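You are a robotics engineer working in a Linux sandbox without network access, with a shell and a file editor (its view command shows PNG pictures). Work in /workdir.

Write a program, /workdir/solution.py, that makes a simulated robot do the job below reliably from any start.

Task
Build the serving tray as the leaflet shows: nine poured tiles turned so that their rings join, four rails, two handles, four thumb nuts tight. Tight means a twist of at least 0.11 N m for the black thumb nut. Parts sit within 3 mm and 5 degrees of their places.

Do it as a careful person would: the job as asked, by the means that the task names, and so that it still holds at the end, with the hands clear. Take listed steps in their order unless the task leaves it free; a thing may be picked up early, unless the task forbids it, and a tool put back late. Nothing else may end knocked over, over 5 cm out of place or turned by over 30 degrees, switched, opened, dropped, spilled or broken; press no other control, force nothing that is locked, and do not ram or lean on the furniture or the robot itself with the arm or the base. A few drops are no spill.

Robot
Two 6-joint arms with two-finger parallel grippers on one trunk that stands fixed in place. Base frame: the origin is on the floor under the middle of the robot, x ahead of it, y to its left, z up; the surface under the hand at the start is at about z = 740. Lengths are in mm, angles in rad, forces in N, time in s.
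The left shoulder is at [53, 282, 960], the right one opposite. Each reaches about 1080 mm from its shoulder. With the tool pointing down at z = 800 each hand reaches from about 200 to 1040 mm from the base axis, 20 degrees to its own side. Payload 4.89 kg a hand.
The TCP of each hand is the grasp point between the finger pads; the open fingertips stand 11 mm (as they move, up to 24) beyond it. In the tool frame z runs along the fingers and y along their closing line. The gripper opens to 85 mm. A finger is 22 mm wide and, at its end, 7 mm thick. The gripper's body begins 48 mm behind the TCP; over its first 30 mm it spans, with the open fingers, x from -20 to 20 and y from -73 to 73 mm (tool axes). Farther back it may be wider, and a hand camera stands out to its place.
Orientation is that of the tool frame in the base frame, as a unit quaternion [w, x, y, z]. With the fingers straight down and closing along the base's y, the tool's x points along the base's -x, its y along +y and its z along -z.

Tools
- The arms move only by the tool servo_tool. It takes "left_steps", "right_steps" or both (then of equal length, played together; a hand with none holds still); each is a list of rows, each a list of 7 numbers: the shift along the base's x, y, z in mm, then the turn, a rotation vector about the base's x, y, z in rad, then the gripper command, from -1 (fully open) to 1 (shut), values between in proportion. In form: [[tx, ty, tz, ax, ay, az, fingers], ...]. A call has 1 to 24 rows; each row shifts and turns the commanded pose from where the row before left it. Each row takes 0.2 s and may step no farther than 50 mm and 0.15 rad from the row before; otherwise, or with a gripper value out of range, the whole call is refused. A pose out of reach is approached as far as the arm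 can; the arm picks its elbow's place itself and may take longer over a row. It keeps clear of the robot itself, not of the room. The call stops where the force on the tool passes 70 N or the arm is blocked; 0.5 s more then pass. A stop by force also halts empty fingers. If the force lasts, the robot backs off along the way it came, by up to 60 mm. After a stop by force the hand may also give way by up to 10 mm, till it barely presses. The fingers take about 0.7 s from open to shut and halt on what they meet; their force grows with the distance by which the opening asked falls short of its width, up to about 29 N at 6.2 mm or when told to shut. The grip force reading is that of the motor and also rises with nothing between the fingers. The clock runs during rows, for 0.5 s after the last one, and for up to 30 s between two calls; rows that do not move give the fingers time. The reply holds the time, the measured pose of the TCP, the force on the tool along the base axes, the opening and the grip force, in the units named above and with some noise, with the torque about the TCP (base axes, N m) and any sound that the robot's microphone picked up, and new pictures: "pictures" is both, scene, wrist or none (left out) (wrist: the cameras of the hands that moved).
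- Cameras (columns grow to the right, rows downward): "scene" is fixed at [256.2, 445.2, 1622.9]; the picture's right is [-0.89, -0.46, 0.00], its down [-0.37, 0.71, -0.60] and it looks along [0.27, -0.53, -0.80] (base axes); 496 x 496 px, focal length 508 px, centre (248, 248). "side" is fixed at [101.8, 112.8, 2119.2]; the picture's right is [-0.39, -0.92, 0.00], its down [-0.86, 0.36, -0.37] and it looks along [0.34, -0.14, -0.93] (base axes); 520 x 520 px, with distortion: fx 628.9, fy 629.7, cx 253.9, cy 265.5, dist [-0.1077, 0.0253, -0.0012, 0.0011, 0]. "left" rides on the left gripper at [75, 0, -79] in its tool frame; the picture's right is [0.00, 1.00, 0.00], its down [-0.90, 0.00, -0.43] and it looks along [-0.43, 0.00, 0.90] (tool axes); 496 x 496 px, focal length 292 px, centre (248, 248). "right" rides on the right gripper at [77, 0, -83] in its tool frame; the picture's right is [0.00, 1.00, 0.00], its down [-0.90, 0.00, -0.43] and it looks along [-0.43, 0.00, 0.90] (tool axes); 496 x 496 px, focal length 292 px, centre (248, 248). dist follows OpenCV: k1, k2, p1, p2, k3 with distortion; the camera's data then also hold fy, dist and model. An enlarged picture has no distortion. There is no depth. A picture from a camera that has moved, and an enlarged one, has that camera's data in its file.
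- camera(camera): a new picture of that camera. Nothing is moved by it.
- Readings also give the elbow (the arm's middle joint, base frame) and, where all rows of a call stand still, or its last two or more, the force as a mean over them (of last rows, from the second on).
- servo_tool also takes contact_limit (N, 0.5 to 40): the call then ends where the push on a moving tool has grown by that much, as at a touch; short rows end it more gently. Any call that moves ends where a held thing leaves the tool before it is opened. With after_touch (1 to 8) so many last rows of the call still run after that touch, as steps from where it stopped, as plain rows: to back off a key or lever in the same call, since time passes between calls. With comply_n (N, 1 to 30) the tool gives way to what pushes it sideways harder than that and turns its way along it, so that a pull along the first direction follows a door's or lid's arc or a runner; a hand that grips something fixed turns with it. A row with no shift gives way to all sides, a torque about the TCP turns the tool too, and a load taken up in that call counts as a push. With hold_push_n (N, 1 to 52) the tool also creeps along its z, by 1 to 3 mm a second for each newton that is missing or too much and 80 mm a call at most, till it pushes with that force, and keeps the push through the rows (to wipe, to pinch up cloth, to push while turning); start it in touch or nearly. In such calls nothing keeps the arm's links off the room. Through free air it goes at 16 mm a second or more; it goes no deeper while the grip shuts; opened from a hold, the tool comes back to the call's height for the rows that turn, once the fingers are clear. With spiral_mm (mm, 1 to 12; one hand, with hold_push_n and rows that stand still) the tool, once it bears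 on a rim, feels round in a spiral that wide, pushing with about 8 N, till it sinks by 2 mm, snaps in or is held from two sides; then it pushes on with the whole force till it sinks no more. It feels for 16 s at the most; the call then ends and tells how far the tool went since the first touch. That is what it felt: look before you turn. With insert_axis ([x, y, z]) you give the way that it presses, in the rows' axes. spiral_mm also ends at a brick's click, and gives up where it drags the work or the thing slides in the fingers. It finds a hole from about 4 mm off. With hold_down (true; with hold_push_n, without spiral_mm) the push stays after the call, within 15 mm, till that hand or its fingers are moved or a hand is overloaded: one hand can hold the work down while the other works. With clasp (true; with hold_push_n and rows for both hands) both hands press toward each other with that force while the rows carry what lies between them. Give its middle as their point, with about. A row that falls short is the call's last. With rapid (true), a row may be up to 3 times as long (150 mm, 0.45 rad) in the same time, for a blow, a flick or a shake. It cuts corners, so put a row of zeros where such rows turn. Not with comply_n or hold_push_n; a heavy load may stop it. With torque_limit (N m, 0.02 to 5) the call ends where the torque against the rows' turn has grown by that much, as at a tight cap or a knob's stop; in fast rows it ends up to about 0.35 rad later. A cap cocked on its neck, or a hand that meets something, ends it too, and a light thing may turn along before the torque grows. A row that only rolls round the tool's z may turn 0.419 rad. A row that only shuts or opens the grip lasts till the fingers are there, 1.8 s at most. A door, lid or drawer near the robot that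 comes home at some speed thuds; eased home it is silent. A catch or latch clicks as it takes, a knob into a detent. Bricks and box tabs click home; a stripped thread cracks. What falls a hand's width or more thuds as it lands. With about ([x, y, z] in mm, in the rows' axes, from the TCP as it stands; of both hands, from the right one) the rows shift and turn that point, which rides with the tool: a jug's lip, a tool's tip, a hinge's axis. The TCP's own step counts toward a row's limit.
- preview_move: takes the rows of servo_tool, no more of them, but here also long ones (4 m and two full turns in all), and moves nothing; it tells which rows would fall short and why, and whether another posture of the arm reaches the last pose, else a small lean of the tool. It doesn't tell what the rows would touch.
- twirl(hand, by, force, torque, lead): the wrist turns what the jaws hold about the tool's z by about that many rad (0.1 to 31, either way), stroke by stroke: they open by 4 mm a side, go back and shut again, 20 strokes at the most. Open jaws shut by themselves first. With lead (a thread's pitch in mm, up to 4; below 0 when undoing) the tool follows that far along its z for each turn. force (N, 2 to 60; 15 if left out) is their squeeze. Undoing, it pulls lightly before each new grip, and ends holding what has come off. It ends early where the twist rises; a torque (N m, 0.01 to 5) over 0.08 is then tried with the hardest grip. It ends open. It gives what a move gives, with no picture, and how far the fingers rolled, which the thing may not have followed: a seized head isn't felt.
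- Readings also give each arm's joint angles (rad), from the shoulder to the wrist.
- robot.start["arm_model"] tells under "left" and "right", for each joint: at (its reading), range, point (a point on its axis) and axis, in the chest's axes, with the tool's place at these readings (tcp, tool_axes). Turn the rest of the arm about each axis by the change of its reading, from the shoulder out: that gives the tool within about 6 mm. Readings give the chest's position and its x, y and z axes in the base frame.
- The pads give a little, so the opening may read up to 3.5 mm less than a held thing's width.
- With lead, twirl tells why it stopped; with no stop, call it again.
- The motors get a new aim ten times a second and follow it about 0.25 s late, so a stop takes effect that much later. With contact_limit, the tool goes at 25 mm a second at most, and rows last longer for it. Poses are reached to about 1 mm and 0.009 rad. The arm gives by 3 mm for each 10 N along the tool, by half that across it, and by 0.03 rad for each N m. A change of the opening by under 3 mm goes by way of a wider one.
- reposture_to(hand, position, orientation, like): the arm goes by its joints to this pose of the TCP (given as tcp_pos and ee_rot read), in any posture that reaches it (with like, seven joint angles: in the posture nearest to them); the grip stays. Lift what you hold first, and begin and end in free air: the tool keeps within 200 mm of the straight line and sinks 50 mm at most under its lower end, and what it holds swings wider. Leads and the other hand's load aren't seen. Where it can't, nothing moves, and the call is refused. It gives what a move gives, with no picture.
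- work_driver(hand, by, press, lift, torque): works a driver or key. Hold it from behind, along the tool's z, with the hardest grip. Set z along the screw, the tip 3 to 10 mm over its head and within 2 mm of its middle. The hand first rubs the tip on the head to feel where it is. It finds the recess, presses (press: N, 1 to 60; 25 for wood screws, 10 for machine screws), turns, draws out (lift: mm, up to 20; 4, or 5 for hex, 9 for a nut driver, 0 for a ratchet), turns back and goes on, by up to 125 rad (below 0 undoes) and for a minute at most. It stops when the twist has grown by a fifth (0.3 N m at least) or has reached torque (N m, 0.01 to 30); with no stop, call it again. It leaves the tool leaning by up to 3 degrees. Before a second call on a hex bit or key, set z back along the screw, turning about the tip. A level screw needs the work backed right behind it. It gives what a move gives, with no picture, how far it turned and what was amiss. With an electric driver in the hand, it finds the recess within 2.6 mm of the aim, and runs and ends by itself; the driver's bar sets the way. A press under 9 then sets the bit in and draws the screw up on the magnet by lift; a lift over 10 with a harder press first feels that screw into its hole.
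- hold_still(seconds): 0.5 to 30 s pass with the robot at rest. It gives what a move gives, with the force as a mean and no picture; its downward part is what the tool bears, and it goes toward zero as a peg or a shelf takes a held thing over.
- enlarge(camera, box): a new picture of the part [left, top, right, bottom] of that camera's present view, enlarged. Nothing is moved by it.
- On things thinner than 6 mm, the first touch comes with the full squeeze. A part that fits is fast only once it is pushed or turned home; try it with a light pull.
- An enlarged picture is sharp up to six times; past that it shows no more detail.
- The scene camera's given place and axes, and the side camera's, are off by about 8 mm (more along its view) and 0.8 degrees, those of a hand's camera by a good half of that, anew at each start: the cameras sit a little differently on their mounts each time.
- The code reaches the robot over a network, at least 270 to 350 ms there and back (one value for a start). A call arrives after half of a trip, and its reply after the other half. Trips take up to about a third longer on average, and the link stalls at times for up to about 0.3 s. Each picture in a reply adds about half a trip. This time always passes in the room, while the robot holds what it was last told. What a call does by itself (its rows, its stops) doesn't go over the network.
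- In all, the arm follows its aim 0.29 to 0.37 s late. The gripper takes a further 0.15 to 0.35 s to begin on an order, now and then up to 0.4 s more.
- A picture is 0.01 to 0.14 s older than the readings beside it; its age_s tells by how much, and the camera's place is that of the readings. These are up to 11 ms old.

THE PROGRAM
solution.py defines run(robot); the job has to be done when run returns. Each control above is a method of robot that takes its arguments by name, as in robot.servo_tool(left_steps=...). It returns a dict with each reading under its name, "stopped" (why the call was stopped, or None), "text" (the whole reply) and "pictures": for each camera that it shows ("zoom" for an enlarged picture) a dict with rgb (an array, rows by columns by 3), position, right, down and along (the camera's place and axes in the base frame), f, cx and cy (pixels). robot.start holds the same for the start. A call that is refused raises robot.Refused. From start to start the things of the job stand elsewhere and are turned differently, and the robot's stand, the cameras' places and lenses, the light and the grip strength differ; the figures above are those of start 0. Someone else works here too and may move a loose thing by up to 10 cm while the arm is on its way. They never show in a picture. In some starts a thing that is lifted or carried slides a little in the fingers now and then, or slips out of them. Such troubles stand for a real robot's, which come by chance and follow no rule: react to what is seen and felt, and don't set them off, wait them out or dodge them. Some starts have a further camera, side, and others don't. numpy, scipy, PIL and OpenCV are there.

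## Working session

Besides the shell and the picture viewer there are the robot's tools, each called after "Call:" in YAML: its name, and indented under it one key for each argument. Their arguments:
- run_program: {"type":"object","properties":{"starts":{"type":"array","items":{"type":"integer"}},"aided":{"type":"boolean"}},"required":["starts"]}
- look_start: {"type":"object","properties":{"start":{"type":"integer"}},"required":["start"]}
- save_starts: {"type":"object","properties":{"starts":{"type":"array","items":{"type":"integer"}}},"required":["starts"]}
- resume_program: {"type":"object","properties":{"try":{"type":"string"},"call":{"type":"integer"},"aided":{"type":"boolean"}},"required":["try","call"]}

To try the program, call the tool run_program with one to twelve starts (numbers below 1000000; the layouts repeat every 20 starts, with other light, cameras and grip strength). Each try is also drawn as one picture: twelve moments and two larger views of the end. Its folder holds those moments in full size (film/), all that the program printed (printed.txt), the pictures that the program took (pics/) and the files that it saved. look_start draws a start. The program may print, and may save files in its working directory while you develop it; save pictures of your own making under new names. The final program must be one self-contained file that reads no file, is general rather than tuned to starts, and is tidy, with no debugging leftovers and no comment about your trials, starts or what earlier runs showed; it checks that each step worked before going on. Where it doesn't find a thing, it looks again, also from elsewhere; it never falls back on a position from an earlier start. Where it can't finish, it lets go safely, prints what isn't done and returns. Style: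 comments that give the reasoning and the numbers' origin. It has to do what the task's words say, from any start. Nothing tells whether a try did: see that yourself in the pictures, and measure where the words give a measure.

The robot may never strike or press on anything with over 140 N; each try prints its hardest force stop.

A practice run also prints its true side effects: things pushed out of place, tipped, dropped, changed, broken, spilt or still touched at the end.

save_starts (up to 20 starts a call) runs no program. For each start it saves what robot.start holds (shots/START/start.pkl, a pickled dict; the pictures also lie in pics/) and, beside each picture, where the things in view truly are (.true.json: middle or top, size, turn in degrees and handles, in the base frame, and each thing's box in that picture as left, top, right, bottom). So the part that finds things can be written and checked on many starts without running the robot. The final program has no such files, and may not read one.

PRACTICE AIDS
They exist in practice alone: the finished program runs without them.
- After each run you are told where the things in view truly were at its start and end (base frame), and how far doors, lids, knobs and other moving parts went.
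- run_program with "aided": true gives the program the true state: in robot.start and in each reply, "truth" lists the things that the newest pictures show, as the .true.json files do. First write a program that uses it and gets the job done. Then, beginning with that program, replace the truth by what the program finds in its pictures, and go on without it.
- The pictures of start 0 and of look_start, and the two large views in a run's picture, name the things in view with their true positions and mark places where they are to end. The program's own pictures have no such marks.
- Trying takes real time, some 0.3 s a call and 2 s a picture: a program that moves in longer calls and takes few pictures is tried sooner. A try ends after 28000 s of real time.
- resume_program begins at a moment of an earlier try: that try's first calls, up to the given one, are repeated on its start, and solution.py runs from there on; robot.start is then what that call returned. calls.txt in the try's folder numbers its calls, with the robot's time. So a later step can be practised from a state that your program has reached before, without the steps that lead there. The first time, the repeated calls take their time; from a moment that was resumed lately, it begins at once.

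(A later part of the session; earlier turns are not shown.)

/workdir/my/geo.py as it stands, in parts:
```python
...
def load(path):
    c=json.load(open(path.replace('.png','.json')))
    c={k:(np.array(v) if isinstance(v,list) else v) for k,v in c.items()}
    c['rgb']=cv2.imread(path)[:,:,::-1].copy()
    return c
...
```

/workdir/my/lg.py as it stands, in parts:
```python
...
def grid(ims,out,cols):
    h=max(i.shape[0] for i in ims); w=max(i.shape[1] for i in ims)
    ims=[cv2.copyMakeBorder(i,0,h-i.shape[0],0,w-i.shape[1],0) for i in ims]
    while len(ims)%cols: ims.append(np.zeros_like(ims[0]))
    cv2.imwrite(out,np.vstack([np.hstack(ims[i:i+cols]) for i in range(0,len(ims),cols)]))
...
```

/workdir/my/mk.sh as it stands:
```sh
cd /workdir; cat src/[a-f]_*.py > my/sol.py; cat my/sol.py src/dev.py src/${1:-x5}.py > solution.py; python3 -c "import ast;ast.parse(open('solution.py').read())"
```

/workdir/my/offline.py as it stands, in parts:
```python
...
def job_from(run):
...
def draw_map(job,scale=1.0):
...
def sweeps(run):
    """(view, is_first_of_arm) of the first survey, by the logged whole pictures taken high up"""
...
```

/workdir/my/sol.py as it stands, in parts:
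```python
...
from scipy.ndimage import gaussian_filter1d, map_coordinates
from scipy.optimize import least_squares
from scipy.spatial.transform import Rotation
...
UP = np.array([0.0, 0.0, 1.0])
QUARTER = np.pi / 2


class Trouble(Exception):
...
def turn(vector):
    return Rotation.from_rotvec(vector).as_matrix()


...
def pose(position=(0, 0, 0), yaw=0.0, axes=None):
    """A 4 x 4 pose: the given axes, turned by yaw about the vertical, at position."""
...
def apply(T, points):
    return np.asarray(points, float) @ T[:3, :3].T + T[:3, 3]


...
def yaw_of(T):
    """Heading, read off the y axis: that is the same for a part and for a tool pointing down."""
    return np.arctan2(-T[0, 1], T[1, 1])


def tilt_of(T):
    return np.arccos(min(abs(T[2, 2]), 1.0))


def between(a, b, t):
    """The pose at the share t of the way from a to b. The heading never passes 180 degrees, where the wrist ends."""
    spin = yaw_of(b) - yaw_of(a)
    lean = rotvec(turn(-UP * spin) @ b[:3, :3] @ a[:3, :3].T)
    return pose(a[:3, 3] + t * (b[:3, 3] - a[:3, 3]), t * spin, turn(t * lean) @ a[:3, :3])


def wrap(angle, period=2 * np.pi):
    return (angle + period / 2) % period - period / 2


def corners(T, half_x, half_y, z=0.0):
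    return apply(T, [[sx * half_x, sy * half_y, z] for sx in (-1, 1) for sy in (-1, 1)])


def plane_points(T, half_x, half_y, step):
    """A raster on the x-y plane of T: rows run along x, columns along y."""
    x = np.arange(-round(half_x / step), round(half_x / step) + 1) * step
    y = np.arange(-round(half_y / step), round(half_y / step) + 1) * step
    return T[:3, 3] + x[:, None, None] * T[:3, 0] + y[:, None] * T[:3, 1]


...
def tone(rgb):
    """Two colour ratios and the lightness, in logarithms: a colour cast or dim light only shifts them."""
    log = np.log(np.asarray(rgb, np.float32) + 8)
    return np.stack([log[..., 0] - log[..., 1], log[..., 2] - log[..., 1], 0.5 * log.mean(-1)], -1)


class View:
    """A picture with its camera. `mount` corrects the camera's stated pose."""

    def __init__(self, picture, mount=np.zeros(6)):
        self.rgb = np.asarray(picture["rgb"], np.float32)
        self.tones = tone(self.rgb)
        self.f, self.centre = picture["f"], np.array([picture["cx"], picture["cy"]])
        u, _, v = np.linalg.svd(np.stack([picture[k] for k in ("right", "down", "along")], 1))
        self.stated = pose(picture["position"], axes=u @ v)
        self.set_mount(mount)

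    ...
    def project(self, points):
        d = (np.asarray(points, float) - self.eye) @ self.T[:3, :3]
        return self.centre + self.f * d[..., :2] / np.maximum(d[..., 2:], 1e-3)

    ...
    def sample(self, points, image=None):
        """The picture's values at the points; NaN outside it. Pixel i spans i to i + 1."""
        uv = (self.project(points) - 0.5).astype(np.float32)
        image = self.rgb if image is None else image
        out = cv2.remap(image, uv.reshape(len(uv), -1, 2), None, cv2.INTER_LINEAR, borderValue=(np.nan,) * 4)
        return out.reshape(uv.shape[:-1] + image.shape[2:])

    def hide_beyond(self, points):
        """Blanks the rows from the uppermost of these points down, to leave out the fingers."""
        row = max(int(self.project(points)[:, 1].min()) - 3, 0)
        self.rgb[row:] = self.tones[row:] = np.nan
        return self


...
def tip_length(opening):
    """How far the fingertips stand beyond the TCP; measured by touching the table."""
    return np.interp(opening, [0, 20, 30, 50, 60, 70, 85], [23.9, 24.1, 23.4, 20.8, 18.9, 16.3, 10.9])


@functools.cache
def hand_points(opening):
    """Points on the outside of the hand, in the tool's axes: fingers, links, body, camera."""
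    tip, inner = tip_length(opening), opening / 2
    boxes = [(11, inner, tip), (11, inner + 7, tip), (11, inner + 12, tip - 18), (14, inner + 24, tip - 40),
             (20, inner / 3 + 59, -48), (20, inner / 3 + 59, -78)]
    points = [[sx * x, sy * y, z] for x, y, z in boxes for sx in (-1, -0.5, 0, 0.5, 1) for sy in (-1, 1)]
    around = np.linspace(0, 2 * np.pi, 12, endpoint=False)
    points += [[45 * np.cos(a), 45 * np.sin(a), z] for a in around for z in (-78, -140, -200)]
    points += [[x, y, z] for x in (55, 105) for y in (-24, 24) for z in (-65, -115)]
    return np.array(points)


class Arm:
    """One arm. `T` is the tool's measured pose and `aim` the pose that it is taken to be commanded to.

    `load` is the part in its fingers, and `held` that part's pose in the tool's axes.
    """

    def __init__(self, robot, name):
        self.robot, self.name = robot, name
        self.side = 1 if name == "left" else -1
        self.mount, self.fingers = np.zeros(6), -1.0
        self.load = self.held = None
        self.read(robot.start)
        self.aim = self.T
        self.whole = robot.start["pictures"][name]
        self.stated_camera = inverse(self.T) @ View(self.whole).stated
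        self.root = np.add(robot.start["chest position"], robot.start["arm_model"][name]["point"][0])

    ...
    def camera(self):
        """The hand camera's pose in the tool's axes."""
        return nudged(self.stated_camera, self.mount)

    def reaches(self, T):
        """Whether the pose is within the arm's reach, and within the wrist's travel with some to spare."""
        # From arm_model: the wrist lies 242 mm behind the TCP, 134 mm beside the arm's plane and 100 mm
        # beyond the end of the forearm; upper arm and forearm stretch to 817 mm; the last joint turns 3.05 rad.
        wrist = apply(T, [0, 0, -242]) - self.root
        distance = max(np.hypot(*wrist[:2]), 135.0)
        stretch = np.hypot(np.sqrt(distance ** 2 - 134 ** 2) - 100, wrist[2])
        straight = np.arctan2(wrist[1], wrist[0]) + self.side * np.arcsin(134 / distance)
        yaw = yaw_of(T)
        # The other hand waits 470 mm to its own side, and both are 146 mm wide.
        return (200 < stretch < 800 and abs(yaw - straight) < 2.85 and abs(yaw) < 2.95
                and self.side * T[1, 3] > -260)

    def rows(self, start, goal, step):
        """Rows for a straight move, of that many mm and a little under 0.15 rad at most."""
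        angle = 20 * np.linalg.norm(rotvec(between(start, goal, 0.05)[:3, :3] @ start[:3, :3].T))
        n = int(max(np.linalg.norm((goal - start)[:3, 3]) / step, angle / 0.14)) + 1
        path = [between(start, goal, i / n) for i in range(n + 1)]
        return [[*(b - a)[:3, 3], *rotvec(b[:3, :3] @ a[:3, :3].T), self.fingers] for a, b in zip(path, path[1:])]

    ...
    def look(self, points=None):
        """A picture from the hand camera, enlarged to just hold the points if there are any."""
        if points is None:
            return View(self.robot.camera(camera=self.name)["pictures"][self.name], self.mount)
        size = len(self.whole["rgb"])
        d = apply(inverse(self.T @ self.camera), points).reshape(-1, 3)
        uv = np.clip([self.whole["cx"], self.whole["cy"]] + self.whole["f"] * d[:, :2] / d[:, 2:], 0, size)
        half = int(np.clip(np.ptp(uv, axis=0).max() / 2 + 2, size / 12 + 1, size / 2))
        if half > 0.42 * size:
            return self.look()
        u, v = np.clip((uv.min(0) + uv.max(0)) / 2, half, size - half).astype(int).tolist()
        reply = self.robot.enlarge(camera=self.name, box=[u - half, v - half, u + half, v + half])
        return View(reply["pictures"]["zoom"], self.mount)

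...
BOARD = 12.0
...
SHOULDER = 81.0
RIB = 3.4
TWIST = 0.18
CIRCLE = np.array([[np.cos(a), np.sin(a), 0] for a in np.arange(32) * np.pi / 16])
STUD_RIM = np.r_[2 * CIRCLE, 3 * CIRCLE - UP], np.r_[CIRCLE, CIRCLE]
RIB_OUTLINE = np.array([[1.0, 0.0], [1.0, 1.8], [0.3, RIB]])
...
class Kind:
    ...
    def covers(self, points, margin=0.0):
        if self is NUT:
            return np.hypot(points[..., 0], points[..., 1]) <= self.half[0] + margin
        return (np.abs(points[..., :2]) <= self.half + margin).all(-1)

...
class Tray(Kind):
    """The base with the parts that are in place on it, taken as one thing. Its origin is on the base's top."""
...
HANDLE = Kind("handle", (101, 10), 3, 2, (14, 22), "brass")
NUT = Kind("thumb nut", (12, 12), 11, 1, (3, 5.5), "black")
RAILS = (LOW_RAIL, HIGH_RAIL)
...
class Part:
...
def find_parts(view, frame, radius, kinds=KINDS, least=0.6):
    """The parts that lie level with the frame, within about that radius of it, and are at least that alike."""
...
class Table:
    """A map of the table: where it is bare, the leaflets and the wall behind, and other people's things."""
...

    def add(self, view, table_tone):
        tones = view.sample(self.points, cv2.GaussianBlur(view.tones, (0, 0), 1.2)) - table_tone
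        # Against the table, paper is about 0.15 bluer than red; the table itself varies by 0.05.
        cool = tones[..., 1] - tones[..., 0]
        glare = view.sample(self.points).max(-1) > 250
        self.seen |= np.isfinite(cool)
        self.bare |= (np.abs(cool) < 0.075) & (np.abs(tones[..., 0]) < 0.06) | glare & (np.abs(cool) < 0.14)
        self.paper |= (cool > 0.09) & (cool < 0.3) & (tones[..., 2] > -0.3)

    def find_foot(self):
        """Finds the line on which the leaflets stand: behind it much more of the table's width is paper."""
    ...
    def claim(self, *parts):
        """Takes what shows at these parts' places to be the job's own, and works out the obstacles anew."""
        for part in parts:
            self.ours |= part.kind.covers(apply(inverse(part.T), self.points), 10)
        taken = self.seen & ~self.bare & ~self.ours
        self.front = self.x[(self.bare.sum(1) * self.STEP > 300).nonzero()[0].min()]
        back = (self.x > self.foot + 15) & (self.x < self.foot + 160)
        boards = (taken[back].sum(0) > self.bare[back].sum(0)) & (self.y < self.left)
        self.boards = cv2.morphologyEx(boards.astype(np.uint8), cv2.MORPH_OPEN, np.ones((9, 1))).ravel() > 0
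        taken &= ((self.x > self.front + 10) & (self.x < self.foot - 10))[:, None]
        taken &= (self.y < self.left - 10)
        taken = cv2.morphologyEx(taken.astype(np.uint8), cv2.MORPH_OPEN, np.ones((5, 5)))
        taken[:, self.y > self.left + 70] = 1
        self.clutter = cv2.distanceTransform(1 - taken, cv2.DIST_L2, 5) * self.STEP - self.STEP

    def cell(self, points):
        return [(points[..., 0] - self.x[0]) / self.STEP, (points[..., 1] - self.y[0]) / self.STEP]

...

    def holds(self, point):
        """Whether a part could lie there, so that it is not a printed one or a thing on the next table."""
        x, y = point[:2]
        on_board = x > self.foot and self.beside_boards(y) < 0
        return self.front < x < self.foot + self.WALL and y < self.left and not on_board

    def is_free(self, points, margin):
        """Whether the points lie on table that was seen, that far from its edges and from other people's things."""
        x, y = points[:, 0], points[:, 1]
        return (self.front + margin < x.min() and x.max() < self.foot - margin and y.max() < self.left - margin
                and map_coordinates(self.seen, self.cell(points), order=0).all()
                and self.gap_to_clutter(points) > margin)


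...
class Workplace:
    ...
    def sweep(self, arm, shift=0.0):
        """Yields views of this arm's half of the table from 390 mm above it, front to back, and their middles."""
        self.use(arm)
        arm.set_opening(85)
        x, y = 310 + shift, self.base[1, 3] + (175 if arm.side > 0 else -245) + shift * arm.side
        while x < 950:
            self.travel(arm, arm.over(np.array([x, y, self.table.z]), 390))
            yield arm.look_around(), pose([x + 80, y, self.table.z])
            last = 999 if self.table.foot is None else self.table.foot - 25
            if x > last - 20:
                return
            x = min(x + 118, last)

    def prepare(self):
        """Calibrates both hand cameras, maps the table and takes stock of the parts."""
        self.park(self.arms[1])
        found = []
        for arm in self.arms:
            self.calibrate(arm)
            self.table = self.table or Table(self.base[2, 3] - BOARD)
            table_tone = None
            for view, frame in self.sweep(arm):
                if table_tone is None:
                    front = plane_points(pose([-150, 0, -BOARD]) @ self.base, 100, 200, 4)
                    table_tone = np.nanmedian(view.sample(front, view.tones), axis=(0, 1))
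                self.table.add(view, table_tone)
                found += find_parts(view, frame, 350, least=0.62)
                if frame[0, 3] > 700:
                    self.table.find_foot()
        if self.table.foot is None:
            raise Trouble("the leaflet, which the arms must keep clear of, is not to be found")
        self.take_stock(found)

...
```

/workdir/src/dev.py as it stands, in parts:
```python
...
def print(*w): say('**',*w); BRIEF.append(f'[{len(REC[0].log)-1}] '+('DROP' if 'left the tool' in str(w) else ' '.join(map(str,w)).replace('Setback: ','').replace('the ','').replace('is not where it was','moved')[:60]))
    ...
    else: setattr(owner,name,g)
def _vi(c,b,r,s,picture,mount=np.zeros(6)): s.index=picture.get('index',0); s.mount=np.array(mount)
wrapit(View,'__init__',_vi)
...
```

View /workdir/my/o.png

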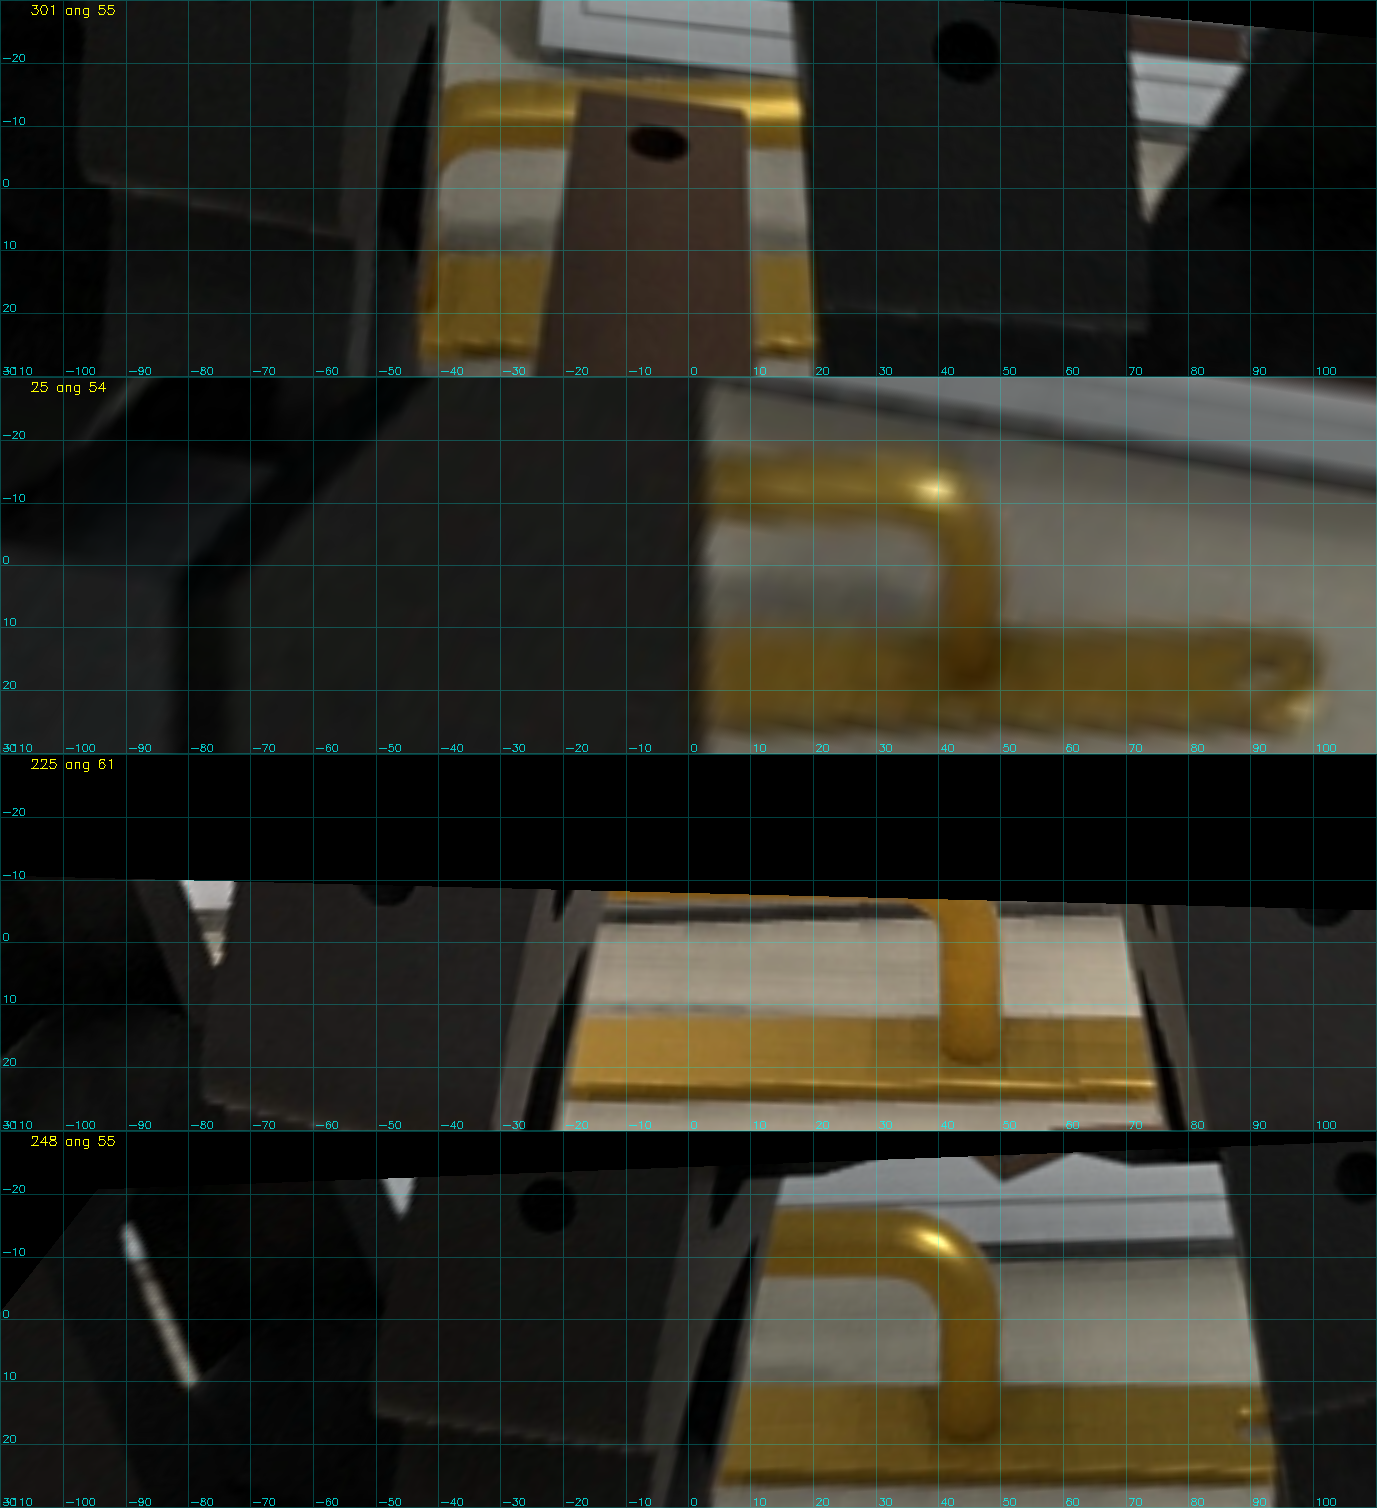

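```bash
cd /workdir; cp -r src src_017; python3 - <<'E'
import sys; sys.path.insert(0,'/workdir/my'); from ed import *
sub('''    @functools.cache
    def rim(self):
        """Points on the edges of the upper face, and the directions that lead out of it there."""
''','''    @functools.cache
    def blocks(self):
        """Convex pieces, each given by its corners, that make up the part's body."""
        if self is NUT:
            return [np.r_[12 * CIRCLE[::2], 12 * CIRCLE[::2] + self.height * UP]]
        if self is HANDLE:
            bow = [[-45, 0, 7], [-45, 0, 25], [-38, 0, BOW], [38, 0, BOW], [45, 0, 25], [45, 0, 7]]
            ball = 4.5 * np.r_[CIRCLE[::8], np.roll(CIRCLE[::4], 1, axis=1)]
            return [cuboid(101, 6, 0, 3), cuboid(96, 10, 0, 3), *(np.r_[ball + a, ball + b] for a, b in zip(bow, bow[1:]))]
        if self in RAILS:
            return [cuboid(SHOULDER, 10, 0, 18), cuboid(101, 10, self.end_height - 9, self.end_height)]
        return [cuboid(*self.half, 0, self.height or -BOARD)]

    @functools.cache
    def rim(self):
        """Points on the edges of the upper face, and the directions that lead out of it there."""
''')
sub('RIB = 3.4\n','RIB = 3.4\nBOW = 32.0\n')
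sub('''def plane_points(''','''def cuboid(half_x, half_y, low, high):
    return np.concatenate([corners(np.eye(4), half_x, half_y, z) for z in (low, high)])


def plane_points(''')
sub('''    def hide_beyond(''','''    def silhouette(self, kind, T):
        """The pixels that a part at T covers."""
        mask = np.zeros(self.rgb.shape[:2], np.uint8)
        for block in kind.blocks():
            # The corners are given in sixteenths of a pixel.
            outline = np.clip(16 * self.project(apply(T, block)) - 8, -1e6, 1e6).astype(np.int32)
            cv2.fillConvexPoly(mask, cv2.convexHull(outline), 1, shift=4)
        return mask

    def hide_beyond(''')
E
sh my/mk.sh x5; cat > my/t6.py <<'E'
from offline import *
ims=[]
P=lambda a:np.percentile(a,[1,5,50,95,99]).round(2)
for r in sys.argv[1:]:
    job=job_from(r); data={}
    for v,first in sweeps(r):
        if first: tt=np.nanmedian(v.sample(plane_points(pose([-150,0,-BOARD])@job.base,100,200,4),v.tones),axis=(0,1))
        t=cv2.GaussianBlur(v.tones,(0,0),0.8)-tt; allm=np.zeros(t.shape[:2],np.uint8)
        for p in job.loose+[Part(Tray(),job.base)]:
            m=v.silhouette(p.kind,p.T); allm|=m
            m=(cv2.erode(m,np.ones((3,3)))>0)&np.isfinite(t[...,0])
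            data.setdefault(p.kind.colour or p.kind.name[:3],[]).append(t[m])
        m=(cv2.dilate(allm,np.ones((21,21)))>0)&(cv2.dilate(allm,np.ones((7,7)))==0)&np.isfinite(t[...,0])
        data.setdefault('near',[]).append(t[m])
    print(r,tt)
    for k in ('near','walnut','wood','brass','black'):
        a=np.concatenate(data[k]); print(f'  {k:7s} r',P(a[:,0]),'b',P(a[:,1]),'l',P(a[:,2]))
E
python3 my/t6.py 74 76 77 80 81 83 84 85
```

```text
74 [ 0.08 -0.16  2.53]
  near    r [-0.02 -0.01  0.    0.02  0.03] b [-0.05 -0.02 -0.    0.03  0.04] l [-0.51 -0.39 -0.1   0.05  0.09]
  walnut  r [0.03 0.06 0.16 0.23 0.29] b [-0.22 -0.13 -0.05  0.06  0.08] l [-0.89 -0.61 -0.33 -0.16 -0.11]
  wood    r [0.1  0.13 0.2  0.29 0.42] b [-0.34 -0.26 -0.18 -0.02  0.02] l [-0.99 -0.79 -0.33 -0.13 -0.09]
  brass   r [0.03 0.11 0.18 0.24 0.3 ] b [-1.13 -0.94 -0.72 -0.45 -0.33] l [-0.69 -0.6  -0.37 -0.03  0.08]
  black   r [-0.11 -0.1  -0.05  0.04  0.08] b [-0.07 -0.    0.16  0.24  0.25] l [-1.36 -1.12 -0.76 -0.35 -0.33]
76 [ 0.09 -0.19  2.42]
  near    r [-0.03 -0.02 -0.    0.02  0.03] b [-0.05 -0.02  0.    0.03  0.05] l [-0.45 -0.26 -0.03  0.1   0.13]
  walnut  r [0.02 0.05 0.16 0.23 0.27] b [-0.24 -0.14 -0.04  0.08  0.1 ] l [-0.83 -0.53 -0.28 -0.11 -0.06]
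  wood    r [0.09 0.13 0.2  0.26 0.39] b [-0.34 -0.27 -0.19 -0.02  0.03] l [-0.87 -0.63 -0.25 -0.09 -0.04]
  brass   r [-0.08  0.09  0.18  0.24  0.29] b [-1.1  -0.94 -0.73 -0.37 -0.24] l [-0.63 -0.52 -0.31  0.1   0.28]
  black   r [-0.12 -0.11 -0.06  0.04  0.07] b [-0.07 -0.    0.17  0.24  0.25] l [-1.28 -1.06 -0.66 -0.33 -0.25]
77 [ 0.04 -0.18  2.51]
  near    r [-0.02 -0.02  0.    0.02  0.03] b [-0.03 -0.02  0.    0.03  0.05] l [-0.49 -0.32 -0.09  0.04  0.08]
  walnut  r [0.03 0.06 0.14 0.22 0.25] b [-0.19 -0.12 -0.03  0.08  0.09] l [-0.79 -0.51 -0.29 -0.16 -0.12]
  wood    r [0.1  0.14 0.2  0.26 0.39] b [-0.35 -0.27 -0.19 -0.    0.08] l [-1.02 -0.75 -0.31 -0.15 -0.12]
  brass   r [0.07 0.12 0.18 0.25 0.3 ] b [-1.15 -0.99 -0.74 -0.42 -0.26] l [-0.67 -0.59 -0.35 -0.09  0.01]
  black   r [-0.12 -0.1  -0.05  0.03  0.07] b [-0.08 -0.01  0.17  0.25  0.26] l [-1.32 -1.09 -0.74 -0.25 -0.06]
80 [ 0.07 -0.21  2.48]
  near    r [-0.02 -0.02  0.    0.02  0.03] b [-0.04 -0.03 -0.    0.03  0.04] l [-0.44 -0.28 -0.1   0.07  0.12]
  walnut  r [0.02 0.05 0.15 0.22 0.28] b [-0.25 -0.13 -0.04  0.08  0.1 ] l [-0.87 -0.55 -0.3  -0.08 -0.04]
  wood    r [0.11 0.14 0.2  0.27 0.38] b [-0.41 -0.28 -0.19 -0.04  0.01] l [-0.92 -0.68 -0.27 -0.16 -0.13]
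  brass   r [-0.04  0.09  0.19  0.25  0.31] b [-1.17 -0.99 -0.75 -0.41 -0.27] l [-0.65 -0.54 -0.35  0.01  0.16]
  black   r [-0.12 -0.1  -0.04  0.04  0.08] b [-0.12 -0.04  0.17  0.25  0.26] l [-1.25 -1.03 -0.69 -0.24 -0.22]
81 [ 0.11 -0.2   2.45]
  near    r [-0.03 -0.02 -0.    0.02  0.02] b [-0.05 -0.02  0.01  0.05  0.07] l [-0.34 -0.21  0.02  0.16  0.21]
  walnut  r [0.02 0.04 0.15 0.23 0.28] b [-0.24 -0.13 -0.03  0.1   0.12] l [-0.75 -0.49 -0.19  0.03  0.07]
  wood    r [0.09 0.12 0.21 0.28 0.45] b [-0.37 -0.27 -0.19 -0.01  0.04] l [-0.88 -0.61 -0.19 -0.08 -0.05]
  brass   r [-0.08  0.02  0.18  0.25  0.3 ] b [-1.15 -0.95 -0.73 -0.33 -0.19] l [-0.58 -0.47 -0.26  0.14  0.23]
  black   r [-0.12 -0.09 -0.04  0.07  0.1 ] b [-0.11 -0.03  0.17  0.24  0.26] l [-1.23 -1.03 -0.65 -0.17 -0.15]
83 [ 0.09 -0.15  2.49]
  near    r [-0.03 -0.02 -0.    0.02  0.03] b [-0.04 -0.02  0.    0.03  0.05] l [-0.29 -0.17  0.04  0.16  0.2 ]
  walnut  r [0.03 0.06 0.16 0.23 0.26] b [-0.18 -0.12 -0.03  0.08  0.1 ] l [-0.67 -0.41 -0.18 -0.02  0.06]
  wood    r [0.09 0.13 0.2  0.24 0.28] b [-0.32 -0.25 -0.18 -0.04  0.01] l [-0.66 -0.49 -0.18 -0.04  0.02]
  brass   r [0.03 0.1  0.18 0.26 0.31] b [-1.17 -0.99 -0.7  -0.41 -0.31] l [-0.53 -0.43 -0.22  0.06  0.14]
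  black   r [-0.11 -0.09 -0.03  0.03  0.05] b [-0.05  0.    0.15  0.25  0.26] l [-1.2  -0.93 -0.64 -0.29 -0.25]
84 [ 0.07 -0.16  2.51]
  near    r [-0.02 -0.01 -0.    0.01  0.02] b [-0.04 -0.02 -0.    0.03  0.05] l [-0.46 -0.33 -0.1   0.03  0.07]
  walnut  r [0.04 0.06 0.15 0.23 0.26] b [-0.19 -0.15 -0.04  0.06  0.09] l [-0.75 -0.53 -0.32 -0.19 -0.14]
  wood    r [0.09 0.12 0.2  0.23 0.28] b [-0.32 -0.26 -0.18 -0.03  0.02] l [-0.79 -0.61 -0.29 -0.16 -0.11]
  brass   r [0.05 0.11 0.18 0.23 0.29] b [-1.11 -0.92 -0.7  -0.42 -0.29] l [-0.61 -0.51 -0.35 -0.04  0.06]
  black   r [-0.14 -0.11 -0.06  0.02  0.04] b [-0.03  0.01  0.15  0.25  0.26] l [-1.24 -1.07 -0.72 -0.29 -0.28]
85 [ 0.13 -0.24  2.43]
  near    r [-0.04 -0.02 -0.    0.01  0.02] b [-0.04 -0.02  0.    0.03  0.07] l [-0.35 -0.24 -0.05  0.08  0.11]
  walnut  r [0.02 0.06 0.16 0.23 0.27] b [-0.21 -0.16 -0.05  0.06  0.1 ] l [-0.7  -0.53 -0.3  -0.16 -0.13]
  wood    r [0.1  0.13 0.19 0.25 0.37] b [-0.34 -0.27 -0.18 -0.03  0.02] l [-0.82 -0.59 -0.26 -0.1  -0.07]
  brass   r [0.08 0.12 0.18 0.25 0.3 ] b [-1.14 -1.   -0.74 -0.43 -0.31] l [-0.59 -0.5  -0.28 -0.01  0.11]
  black   r [-0.1  -0.08 -0.01  0.07  0.12] b [-0.14 -0.05  0.14  0.26  0.27] l [-1.11 -0.95 -0.67 -0.36 -0.34]
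```

```bash
cd /workdir; for s in 77 82 84; do echo == $s; grep -E "twirl|move screw_on|  down |picked w 2[34]" runs/017_start$s/dev.txt | tail -28 | cut -c1-260 | sed -e 's/The fingers rolled//' | head -15; done
```

```text
== 77
[468 1277s]     move screw_on STOP ow 9 (left hand): the force on the tool changed by as much as w off [-0.2  0.3  0.5] F [ 0.03  0.39 -0.61] M [ 0.   -0.01  0.02] w 23.0
[468 1277s]     down True 6.0 calls 0
[469 1320s]     twirl 12.566370614359172 -> [805.6, 122.9, 803.7] 35.4 [0.0, 0.02, 0.02] fingers rolled: 12.566; strokes: 5
[470 1373s]     twirl 12.566370614359172 -> [805.5, 123.0, 802.4] 35.4 [0.0, -0.01, 0.02] fingers rolled: 12.566; strokes: 5
[471 1425s]     twirl 12.566370614359172 -> [805.7, 122.9, 801.1] 35.4 [0.01, 0.02, 0.02] fingers rolled: 12.566; strokes: 5
[472 1438s]     twirl 12.566370614359172 -> [805.6, 122.9, 801.1] 35.4 [0.02, 0.0, 0.0] fingers rolled: 0.14; strokes: 2; stopped: the twist at the wrist rose to the torque asked for
[483 1464s]     picked w 24.0 [ 0.13  0.   26.95]
[491 1482s]     move screw_on STOP ow 8 (left hand): the force on the tool changed by as much as w off [0.4 0.2 0.3] F [-0.7 -0.3  0.8] M [ 0.01  0.02 -0.03] w 23.8
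[491 1482s]     down True 5.8 calls 0
[492 1525s]     twirl 12.566370614359172 -> [623.2, 120.8, 805.0] 36.5 [0.01, -0.02, 0.02] fingers rolled: 12.566; strokes: 5
[493 1577s]     twirl 12.566370614359172 -> [623.3, 119.9, 803.7] 36.5 [-0.01, 0.0, -0.01] fingers rolled: 12.566; strokes: 5
[494 1628s]     twirl 12.566370614359172 -> [623.4, 120.2, 801.5] 35.5 [0.01, 0.01, -0.02] fingers rolled: 12.566; strokes: 5
[495 1641s]     twirl 12.566370614359172 -> [623.3, 120.1, 801.6] 35.5 [0.01, 0.0, 0.02] fingers rolled: 0.017; strokes: 2; stopped: the twist at the wrist rose to the torque asked for
[509 1678s]     picked w 23.9 [-0.09  0.   27.24]
[515 1693s]     move screw_on STOP ow 9 (right hand): the force on the tool changed by as much as  off [-0.1  0.5  0. ] F [ 0.6  0.5 -2.5] M [ 0.05 -0.02  0.  ] w 23.9
== 82
[361 826s]     picked w 23.3 [ 1.46  0.   27.37]
[369 844s]     move screw_on STOP ow 8 (left hand): the force on the tool changed by as much as w off [0.3 0.1 0.8] F [ 1.   1.3 -2.9] M [-0.02 -0.02  0.02] w 23.3
[369 844s]     down True 6.3 calls 0
[370 887s]     twirl 12.566370614359172 -> [723.3, 175.3, 805.1] 35.6 [-0.02, 0.01, -0.01] fingers rolled: 12.566; strokes: 5
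[371 939s]     twirl 12.566370614359172 -> [723.1, 175.6, 803.7] 35.6 [-0.01, -0.02, 0.0] fingers rolled: 12.566; strokes: 5
[372 990s]     twirl 12.566370614359172 -> [723.0, 176.2, 802.8] 34.8 [0.02, 0.0, 0.0] fingers rolled: 12.566; strokes: 5
[373 1003s]     twirl 12.566370614359172 -> [723.0, 176.2, 802.9] 34.8 [0.0, -0.02, 0.0] fingers rolled: 0.14; strokes: 2; stopped: the twist at the wrist rose to the torque asked for
[400 1058s]     picked w 24.1 [ 1.94  0.   26.57]
[404 1068s]     move screw_on STOP ow 8 (left hand): the force on the tool changed by as much as w off [-0.5 -0.   0.9] F [0.3 0.4 1.2] M [-0.05  0.04 -0.01] w 24.1
[404 1068s]     down True 6.4 calls 0
[405 1111s]     twirl 12.566370614359172 -> [540.8, 180.6, 804.3] 36.6 [0.03, 0.04, -0.01] fingers rolled: 12.566; strokes: 5
[406 1164s]     twirl 12.566370614359172 -> [540.1, 180.7, 802.1] 36.0 [-0.04, -0.01, -0.02] fingers rolled: 12.566; strokes: 5
[407 1219s]     twirl 12.566370614359172 -> [540.4, 179.8, 800.4] 36.9 [0.0, 0.0, -0.01] fingers rolled: 12.566; strokes: 5
[408 1232s]     twirl 12.566370614359172 -> [540.4, 179.8, 800.5] 35.5 [-0.03, 0.0, 0.02] fingers rolled: 0.0; strokes: 2; stopped: the twist at the wrist rose to the torque asked for
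[422 1270s]     picked w 23.9 [-0.99  0.   27.47]
== 84
[364 860s]     picked w 23.8 [ 0.11  0.   26.99]
[369 872s]     move screw_on STOP ow 8 (left hand): the force on the tool changed by as much as w off [ 0.2 -0.3  0.3] F [-0.2 -0.5  1.1] M [-0.04  0.02  0.  ] w 23.8
[369 872s]     down True 5.8 calls 0
[370 914s]     twirl 12.566370614359172 -> [564.8, 84.2, 805.3] 35.1 [-0.01, -0.01, 0.01] fingers rolled: 12.566; strokes: 5
[371 967s]     twirl 12.566370614359172 -> [565.0, 84.8, 803.8] 35.1 [0.03, -0.03, 0.01] fingers rolled: 12.566; strokes: 6
[372 1021s]     twirl 12.566370614359172 -> [565.1, 85.6, 802.2] 35.1 [-0.01, 0.03, 0.02] fingers rolled: 12.566; strokes: 6
[373 1034s]     twirl 12.566370614359172 -> [565.1, 85.6, 802.3] 35.1 [0.02, 0.0, -0.04] fingers rolled: 0.14; strokes: 2; stopped: the twist at the wrist rose to the torque asked for
[400 1089s]     picked w 23.6 [-0.63  0.   24.39]
[410 1109s]     move screw_on STOP ow 5 (left hand): the force on the tool changed by as much as w off [0.3 0.4 4.5] F [-0.1 -1.1  0.9] M [ 0.03 -0.01 -0.01] w 23.6
[411 1115s]     down True 5.9 calls 1
[412 1157s]     twirl 12.566370614359172 -> [745.3, 97.6, 801.7] 34.9 [0.01, 0.0, -0.03] fingers rolled: 12.566; strokes: 5
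[413 1210s]     twirl 12.566370614359172 -> [746.6, 97.2, 799.4] 34.9 [0.0, 0.04, -0.01] fingers rolled: 12.566; strokes: 5
[414 1262s]     twirl 12.566370614359172 -> [746.5, 97.3, 798.4] 34.9 [0.0, -0.02, 0.02] fingers rolled: 12.566; strokes: 5
[415 1275s]     twirl 12.566370614359172 -> [746.4, 97.3, 798.5] 34.9 [-0.03, -0.01, 0.02] fingers rolled: 0.017; strokes: 2; stopped: the twist at the wrist rose to the torque asked for
[429 1313s]     picked w 23.0 [-1.24  0.   25.89]
```

```bash
cd /workdir; cat my/ed.py; python3 - <<'E'
import pickle,numpy as np
s=pickle.load(open('shots/0/start.pkl','rb'))
for h in ('left','right'):
    m=s['arm_model'][h]
    for k,v in m.items(): print(h,k,v)
print(s['chest position'])
E
```

```text
import glob
def sub(old,new,count=1):
    hits=[f for f in sorted(glob.glob('/workdir/src/[a-f]_*.py'))+['/workdir/src/dev.py'] if old in open(f).read()]
    assert len(hits)==1,(hits,old[:60])
    s=open(hits[0]).read(); assert s.count(old)==count,(s.count(old),old[:60]); open(hits[0],'w').write(s.replace(old,new))
def cut(start,end,new):
    hits=[f for f in sorted(glob.glob('/workdir/src/[a-f]_*.py'))+['/workdir/src/dev.py'] if start in open(f).read()]
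    assert len(hits)==1,(hits,start[:60])
    s=open(hits[0]).read(); assert s.count(start)==1,start; a=s.index(start); b=s.index(end,a+1) if end else len(s); open(hits[0],'w').write(s[:a]+new+s[b:])
left at [0.05393, 0.27873, 0.0, 1.49487, 1.7736, 1.57062, 0.05393]
left range [[-2.96706, 2.96706], [-1.65806, 1.95477], [0.0, 0.0], [0.03491, 2.86234], [-1.15192, 4.76475], [-2.96706, 2.96706], [-3.05433, 3.05433]]
left point [[60.0, 420.0, 0.0], [52.6, 282.2, 0.0], [52.6, 282.2, 0.0], [176.4, 406.7, 408.6], [559.8, 386.0, 329.7], [552.9, 259.2, 329.7], [652.8, 253.8, 229.7]]
left axis [[0.0, 0.0, -1.0], [0.054, 0.9985, 0.0], [0.0, 0.0, 0.0], [0.054, 0.9985, 0.0], [-0.054, -0.9985, 0.0], [0.9985, -0.054, 0.0], [0.0, 0.0001, 1.0]]
left slides [False, False, False, False, False, False, False]
left tcp [652.8, 253.7, 87.6]
left tool_axes [[-1.0, 0.0, 0.0], [0.0, 1.0, -0.0001], [0.0, -0.0001, -1.0]]
right at [0.03194, 0.31538, 0.0, 1.60658, 1.92178, 1.5708, 0.03194]
right range [[-2.96706, 2.96706], [-1.65806, 1.95477], [0.0, 0.0], [0.03491, 2.86234], [-1.15192, 4.76475], [-2.96706, 2.96706], [-3.05433, 3.05433]]
right point [[60.0, -420.0, 0.0], [55.6, -282.1, 0.0], [55.6, -282.1, 0.0], [191.5, -408.8, 404.0], [559.4, -397.0, 269.2], [555.4, -270.1, 269.2], [655.3, -266.9, 169.2]]
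right axis [[0.0, 0.0, 1.0], [-0.032, 0.9995, 0.0], [0.0, 0.0, 0.0], [-0.032, 0.9995, 0.0], [0.032, -0.9995, 0.0], [-0.9995, -0.032, 0.0], [0.0, 0.0, -1.0]]
right slides [False, False, False, False, False, False, False]
right tcp [655.3, -266.9, 27.2]
right tool_axes [[-1.0, 0.0, 0.0], [0.0, 1.0, 0.0], [0.0, 0.0, -1.0]]
[0.1, 0.0, 959.9]
```

```bash
cd /workdir; python3 - <<'E'
import sys; sys.path.insert(0,'/workdir/my'); from ed import *
# ---- core
sub('from scipy.optimize import least_squares','from scipy.optimize import least_squares, minimize')
cut('def tilt_of(T):','def between(','''def tilt_of(T):
    return np.arccos(np.clip(T[2, 2], -1, 1))


def roll_of(T):
    """How far T is turned from upright about its own x axis."""
    return np.arctan2(T[2, 1], T[2, 2])


def rolled(angle, height=0.0):
    """A turn about the line that runs along x at that height."""
    return pose(UP * height, axes=turn([angle, 0, 0])) @ pose(-UP * height)


''')
cut('    """A picture with its camera. `mount`','        self.f, self.centre','''    """A picture with its camera. `mount` corrects the camera's stated pose; tones are taken against the table's."""

    def __init__(self, picture, mount=np.zeros(6), table_tone=0.0):
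        self.rgb = np.asarray(picture["rgb"], np.float32)
        self.tones = tone(self.rgb) - table_tone
''')
cut('    tip, inner = tip_length(opening), opening / 2','class Arm:','''    tip, inner = tip_length(opening), opening / 2
    boxes = [(11, inner, tip), (11, inner + 7, tip), (11, inner + 12, tip - 18), (14, inner + 24, tip - 40),
             (17, inner * 2 / 3 + 42, tip / 2 - 44), *((20, inner / 3 + 59, z) for z in (-48, -63, -78))]
    points = [[sx * x, sy * y, z] for x, y, z in boxes for sx in (-1, -0.5, 0, 0.5, 1) for sy in (-1, 1)]
    points += [45 * d + [0, 0, z] for d in CIRCLE[::2] for z in (-78, -100, -125, -160, -200, -280)]
    points += [[x, y, z] for x in (55, 80, 105) for y in (-24, 24) for z in (-65, -115)]
    return np.array(points)


''')
sub('CIRCLE = np.array([[np.cos(a), np.sin(a), 0] for a in np.arange(32) * np.pi / 16])\n','')
sub('QUARTER = np.pi / 2\n','QUARTER = np.pi / 2\nCIRCLE = np.array([[np.cos(a), np.sin(a), 0] for a in np.arange(32) * np.pi / 16])\n')
sub("        self.mount, self.fingers = np.zeros(6), -1.0\n","        self.mount, self.table_tone, self.fingers = np.zeros(6), 0.0, -1.0\n")
cut('        wrist = apply(T, [0, 0, -242]) - self.root','    def rows(','''        wrist = apply(T, [0, 0, -242]) - self.root
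        distance = max(np.hypot(*wrist[:2]), 135.0)
        straight = np.arctan2(wrist[1], wrist[0]) + self.side * np.arcsin(134 / distance)
        pitch = np.arctan2(T[:2, 2] @ [np.cos(straight), np.sin(straight)], -T[2, 2])
        out, up = np.sqrt(distance ** 2 - 134 ** 2) - 100 * np.cos(pitch), wrist[2] - 100 * np.sin(pitch)
        yaw = yaw_of(T)
        # The forearm's end, some 60 mm in radius, has to stay off the table when the tool leans.
        # The other hand waits 470 mm to its own side, and both are 146 mm wide.
        return (200 < np.hypot(out, up) < 800 and self.root[2] + up > T[2, 3] + 85
                and abs(yaw - straight) < 2.85 and abs(yaw) < 2.95 and self.side * T[1, 3] > -260)

''')
sub('["pictures"][self.name], self.mount)','["pictures"][self.name], self.mount, self.table_tone)')
sub('return View(reply["pictures"]["zoom"], self.mount)','return View(reply["pictures"]["zoom"], self.mount, self.table_tone)')
sub("def _vi(c,b,r,s,picture,mount=np.zeros(6)): s.index=picture.get('index',0); s.mount=np.array(mount)","def _vi(c,b,r,s,picture,mount=np.zeros(6),tt=0.0): s.index=picture.get('index',0); s.mount=np.array(mount); s.tt=tt")

# ---- table
cut('    def add(self, view, table_tone):','        self.paper |=','''    def add(self, view):
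        tones = view.sample(self.points, cv2.GaussianBlur(view.tones, (0, 0), 1.2))
        # Against the table, paper is about 0.15 bluer than red; the table itself varies by 0.05.
        # Shadows darken it by up to 0.4, black things are darker still.
        cool = tones[..., 1] - tones[..., 0]
        grey = (np.abs(cool) < 0.075) & (np.abs(tones[..., 0]) < 0.06) & (tones[..., 2] > -0.4)
        self.seen |= np.isfinite(cool)
        self.bare |= grey | (view.sample(self.points).max(-1) > 250) & (np.abs(cool) < 0.14)
''')
sub('''        self.boards = cv2.morphologyEx(boards.astype(np.uint8), cv2.MORPH_OPEN, np.ones((9, 1))).ravel() > 0
''','''        boards = cv2.morphologyEx(boards.astype(np.uint8), cv2.MORPH_OPEN, np.ones((9, 1)))
        # Grey print passes for table, which leaves gaps; two leaflets stand much more than 120 mm apart.
        self.boards = cv2.morphologyEx(boards, cv2.MORPH_CLOSE, np.ones((41, 1))).ravel() > 0
''')
cut('    def holds(self, point):','    def is_free(','''    def holds(self, points):
        """Whether a part could lie there, so that it is not a printed one or a thing on the next table."""
        x, y = points[..., 0], points[..., 1]
        on_board = (x > self.foot) & (np.interp(y, self.y, self.boards) > 0)
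        return (self.front < x) & (x < self.foot + self.WALL) & (y < self.left) & ~on_board

    def is_ours(self, points):
        """Whether there was nothing but the table and the job's parts at these points."""
        return self.holds(points) & map_coordinates(self.bare | self.ours, self.cell(points), order=0)

''')
sub('(175 if arm.side > 0 else -245) + shift * arm.side','(255 if arm.side > 0 else -215) - shift * arm.side')
cut('            table_tone = None\n','                found += find_parts(view, frame, 350','''            for i, (view, frame) in enumerate(self.sweep(arm)):
                if i == 0:
                    front = plane_points(pose([-150, 0, -BOARD]) @ self.base, 100, 200, 4)
                    shift = np.nanmedian(view.sample(front, view.tones), axis=(0, 1))
                    arm.table_tone, view.tones = arm.table_tone + shift, view.tones - shift
                self.table.add(view)
''')
E
sh my/mk.sh x5; cat > my/t7.py <<'E'
from offline import *
ims=[]
for r in sys.argv[1:]:
    job=job_from(r); old=job.table; job.table=Table(old.z)
    for v,first in sweeps(r):
        if first: tt=np.nanmedian(v.sample(plane_points(pose([-150,0,-BOARD])@job.base,100,200,4),v.tones),axis=(0,1))
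        v.tones-=tt; job.table.add(v)
    job.table.find_foot(); job.table.claim(Part(job.tray,job.base),*job.loose)
    im=draw_map(job,0.4); cv2.putText(im,f'{r} {old.foot} {job.table.foot}',(5,20),0,.7,(0,255,255),2); ims.append(im)
grid(ims,'/workdir/my/o.png',3)
E
python3 my/t7.py 74 75 76 77 79 80 83 84 85
```

```text
(no output)
```

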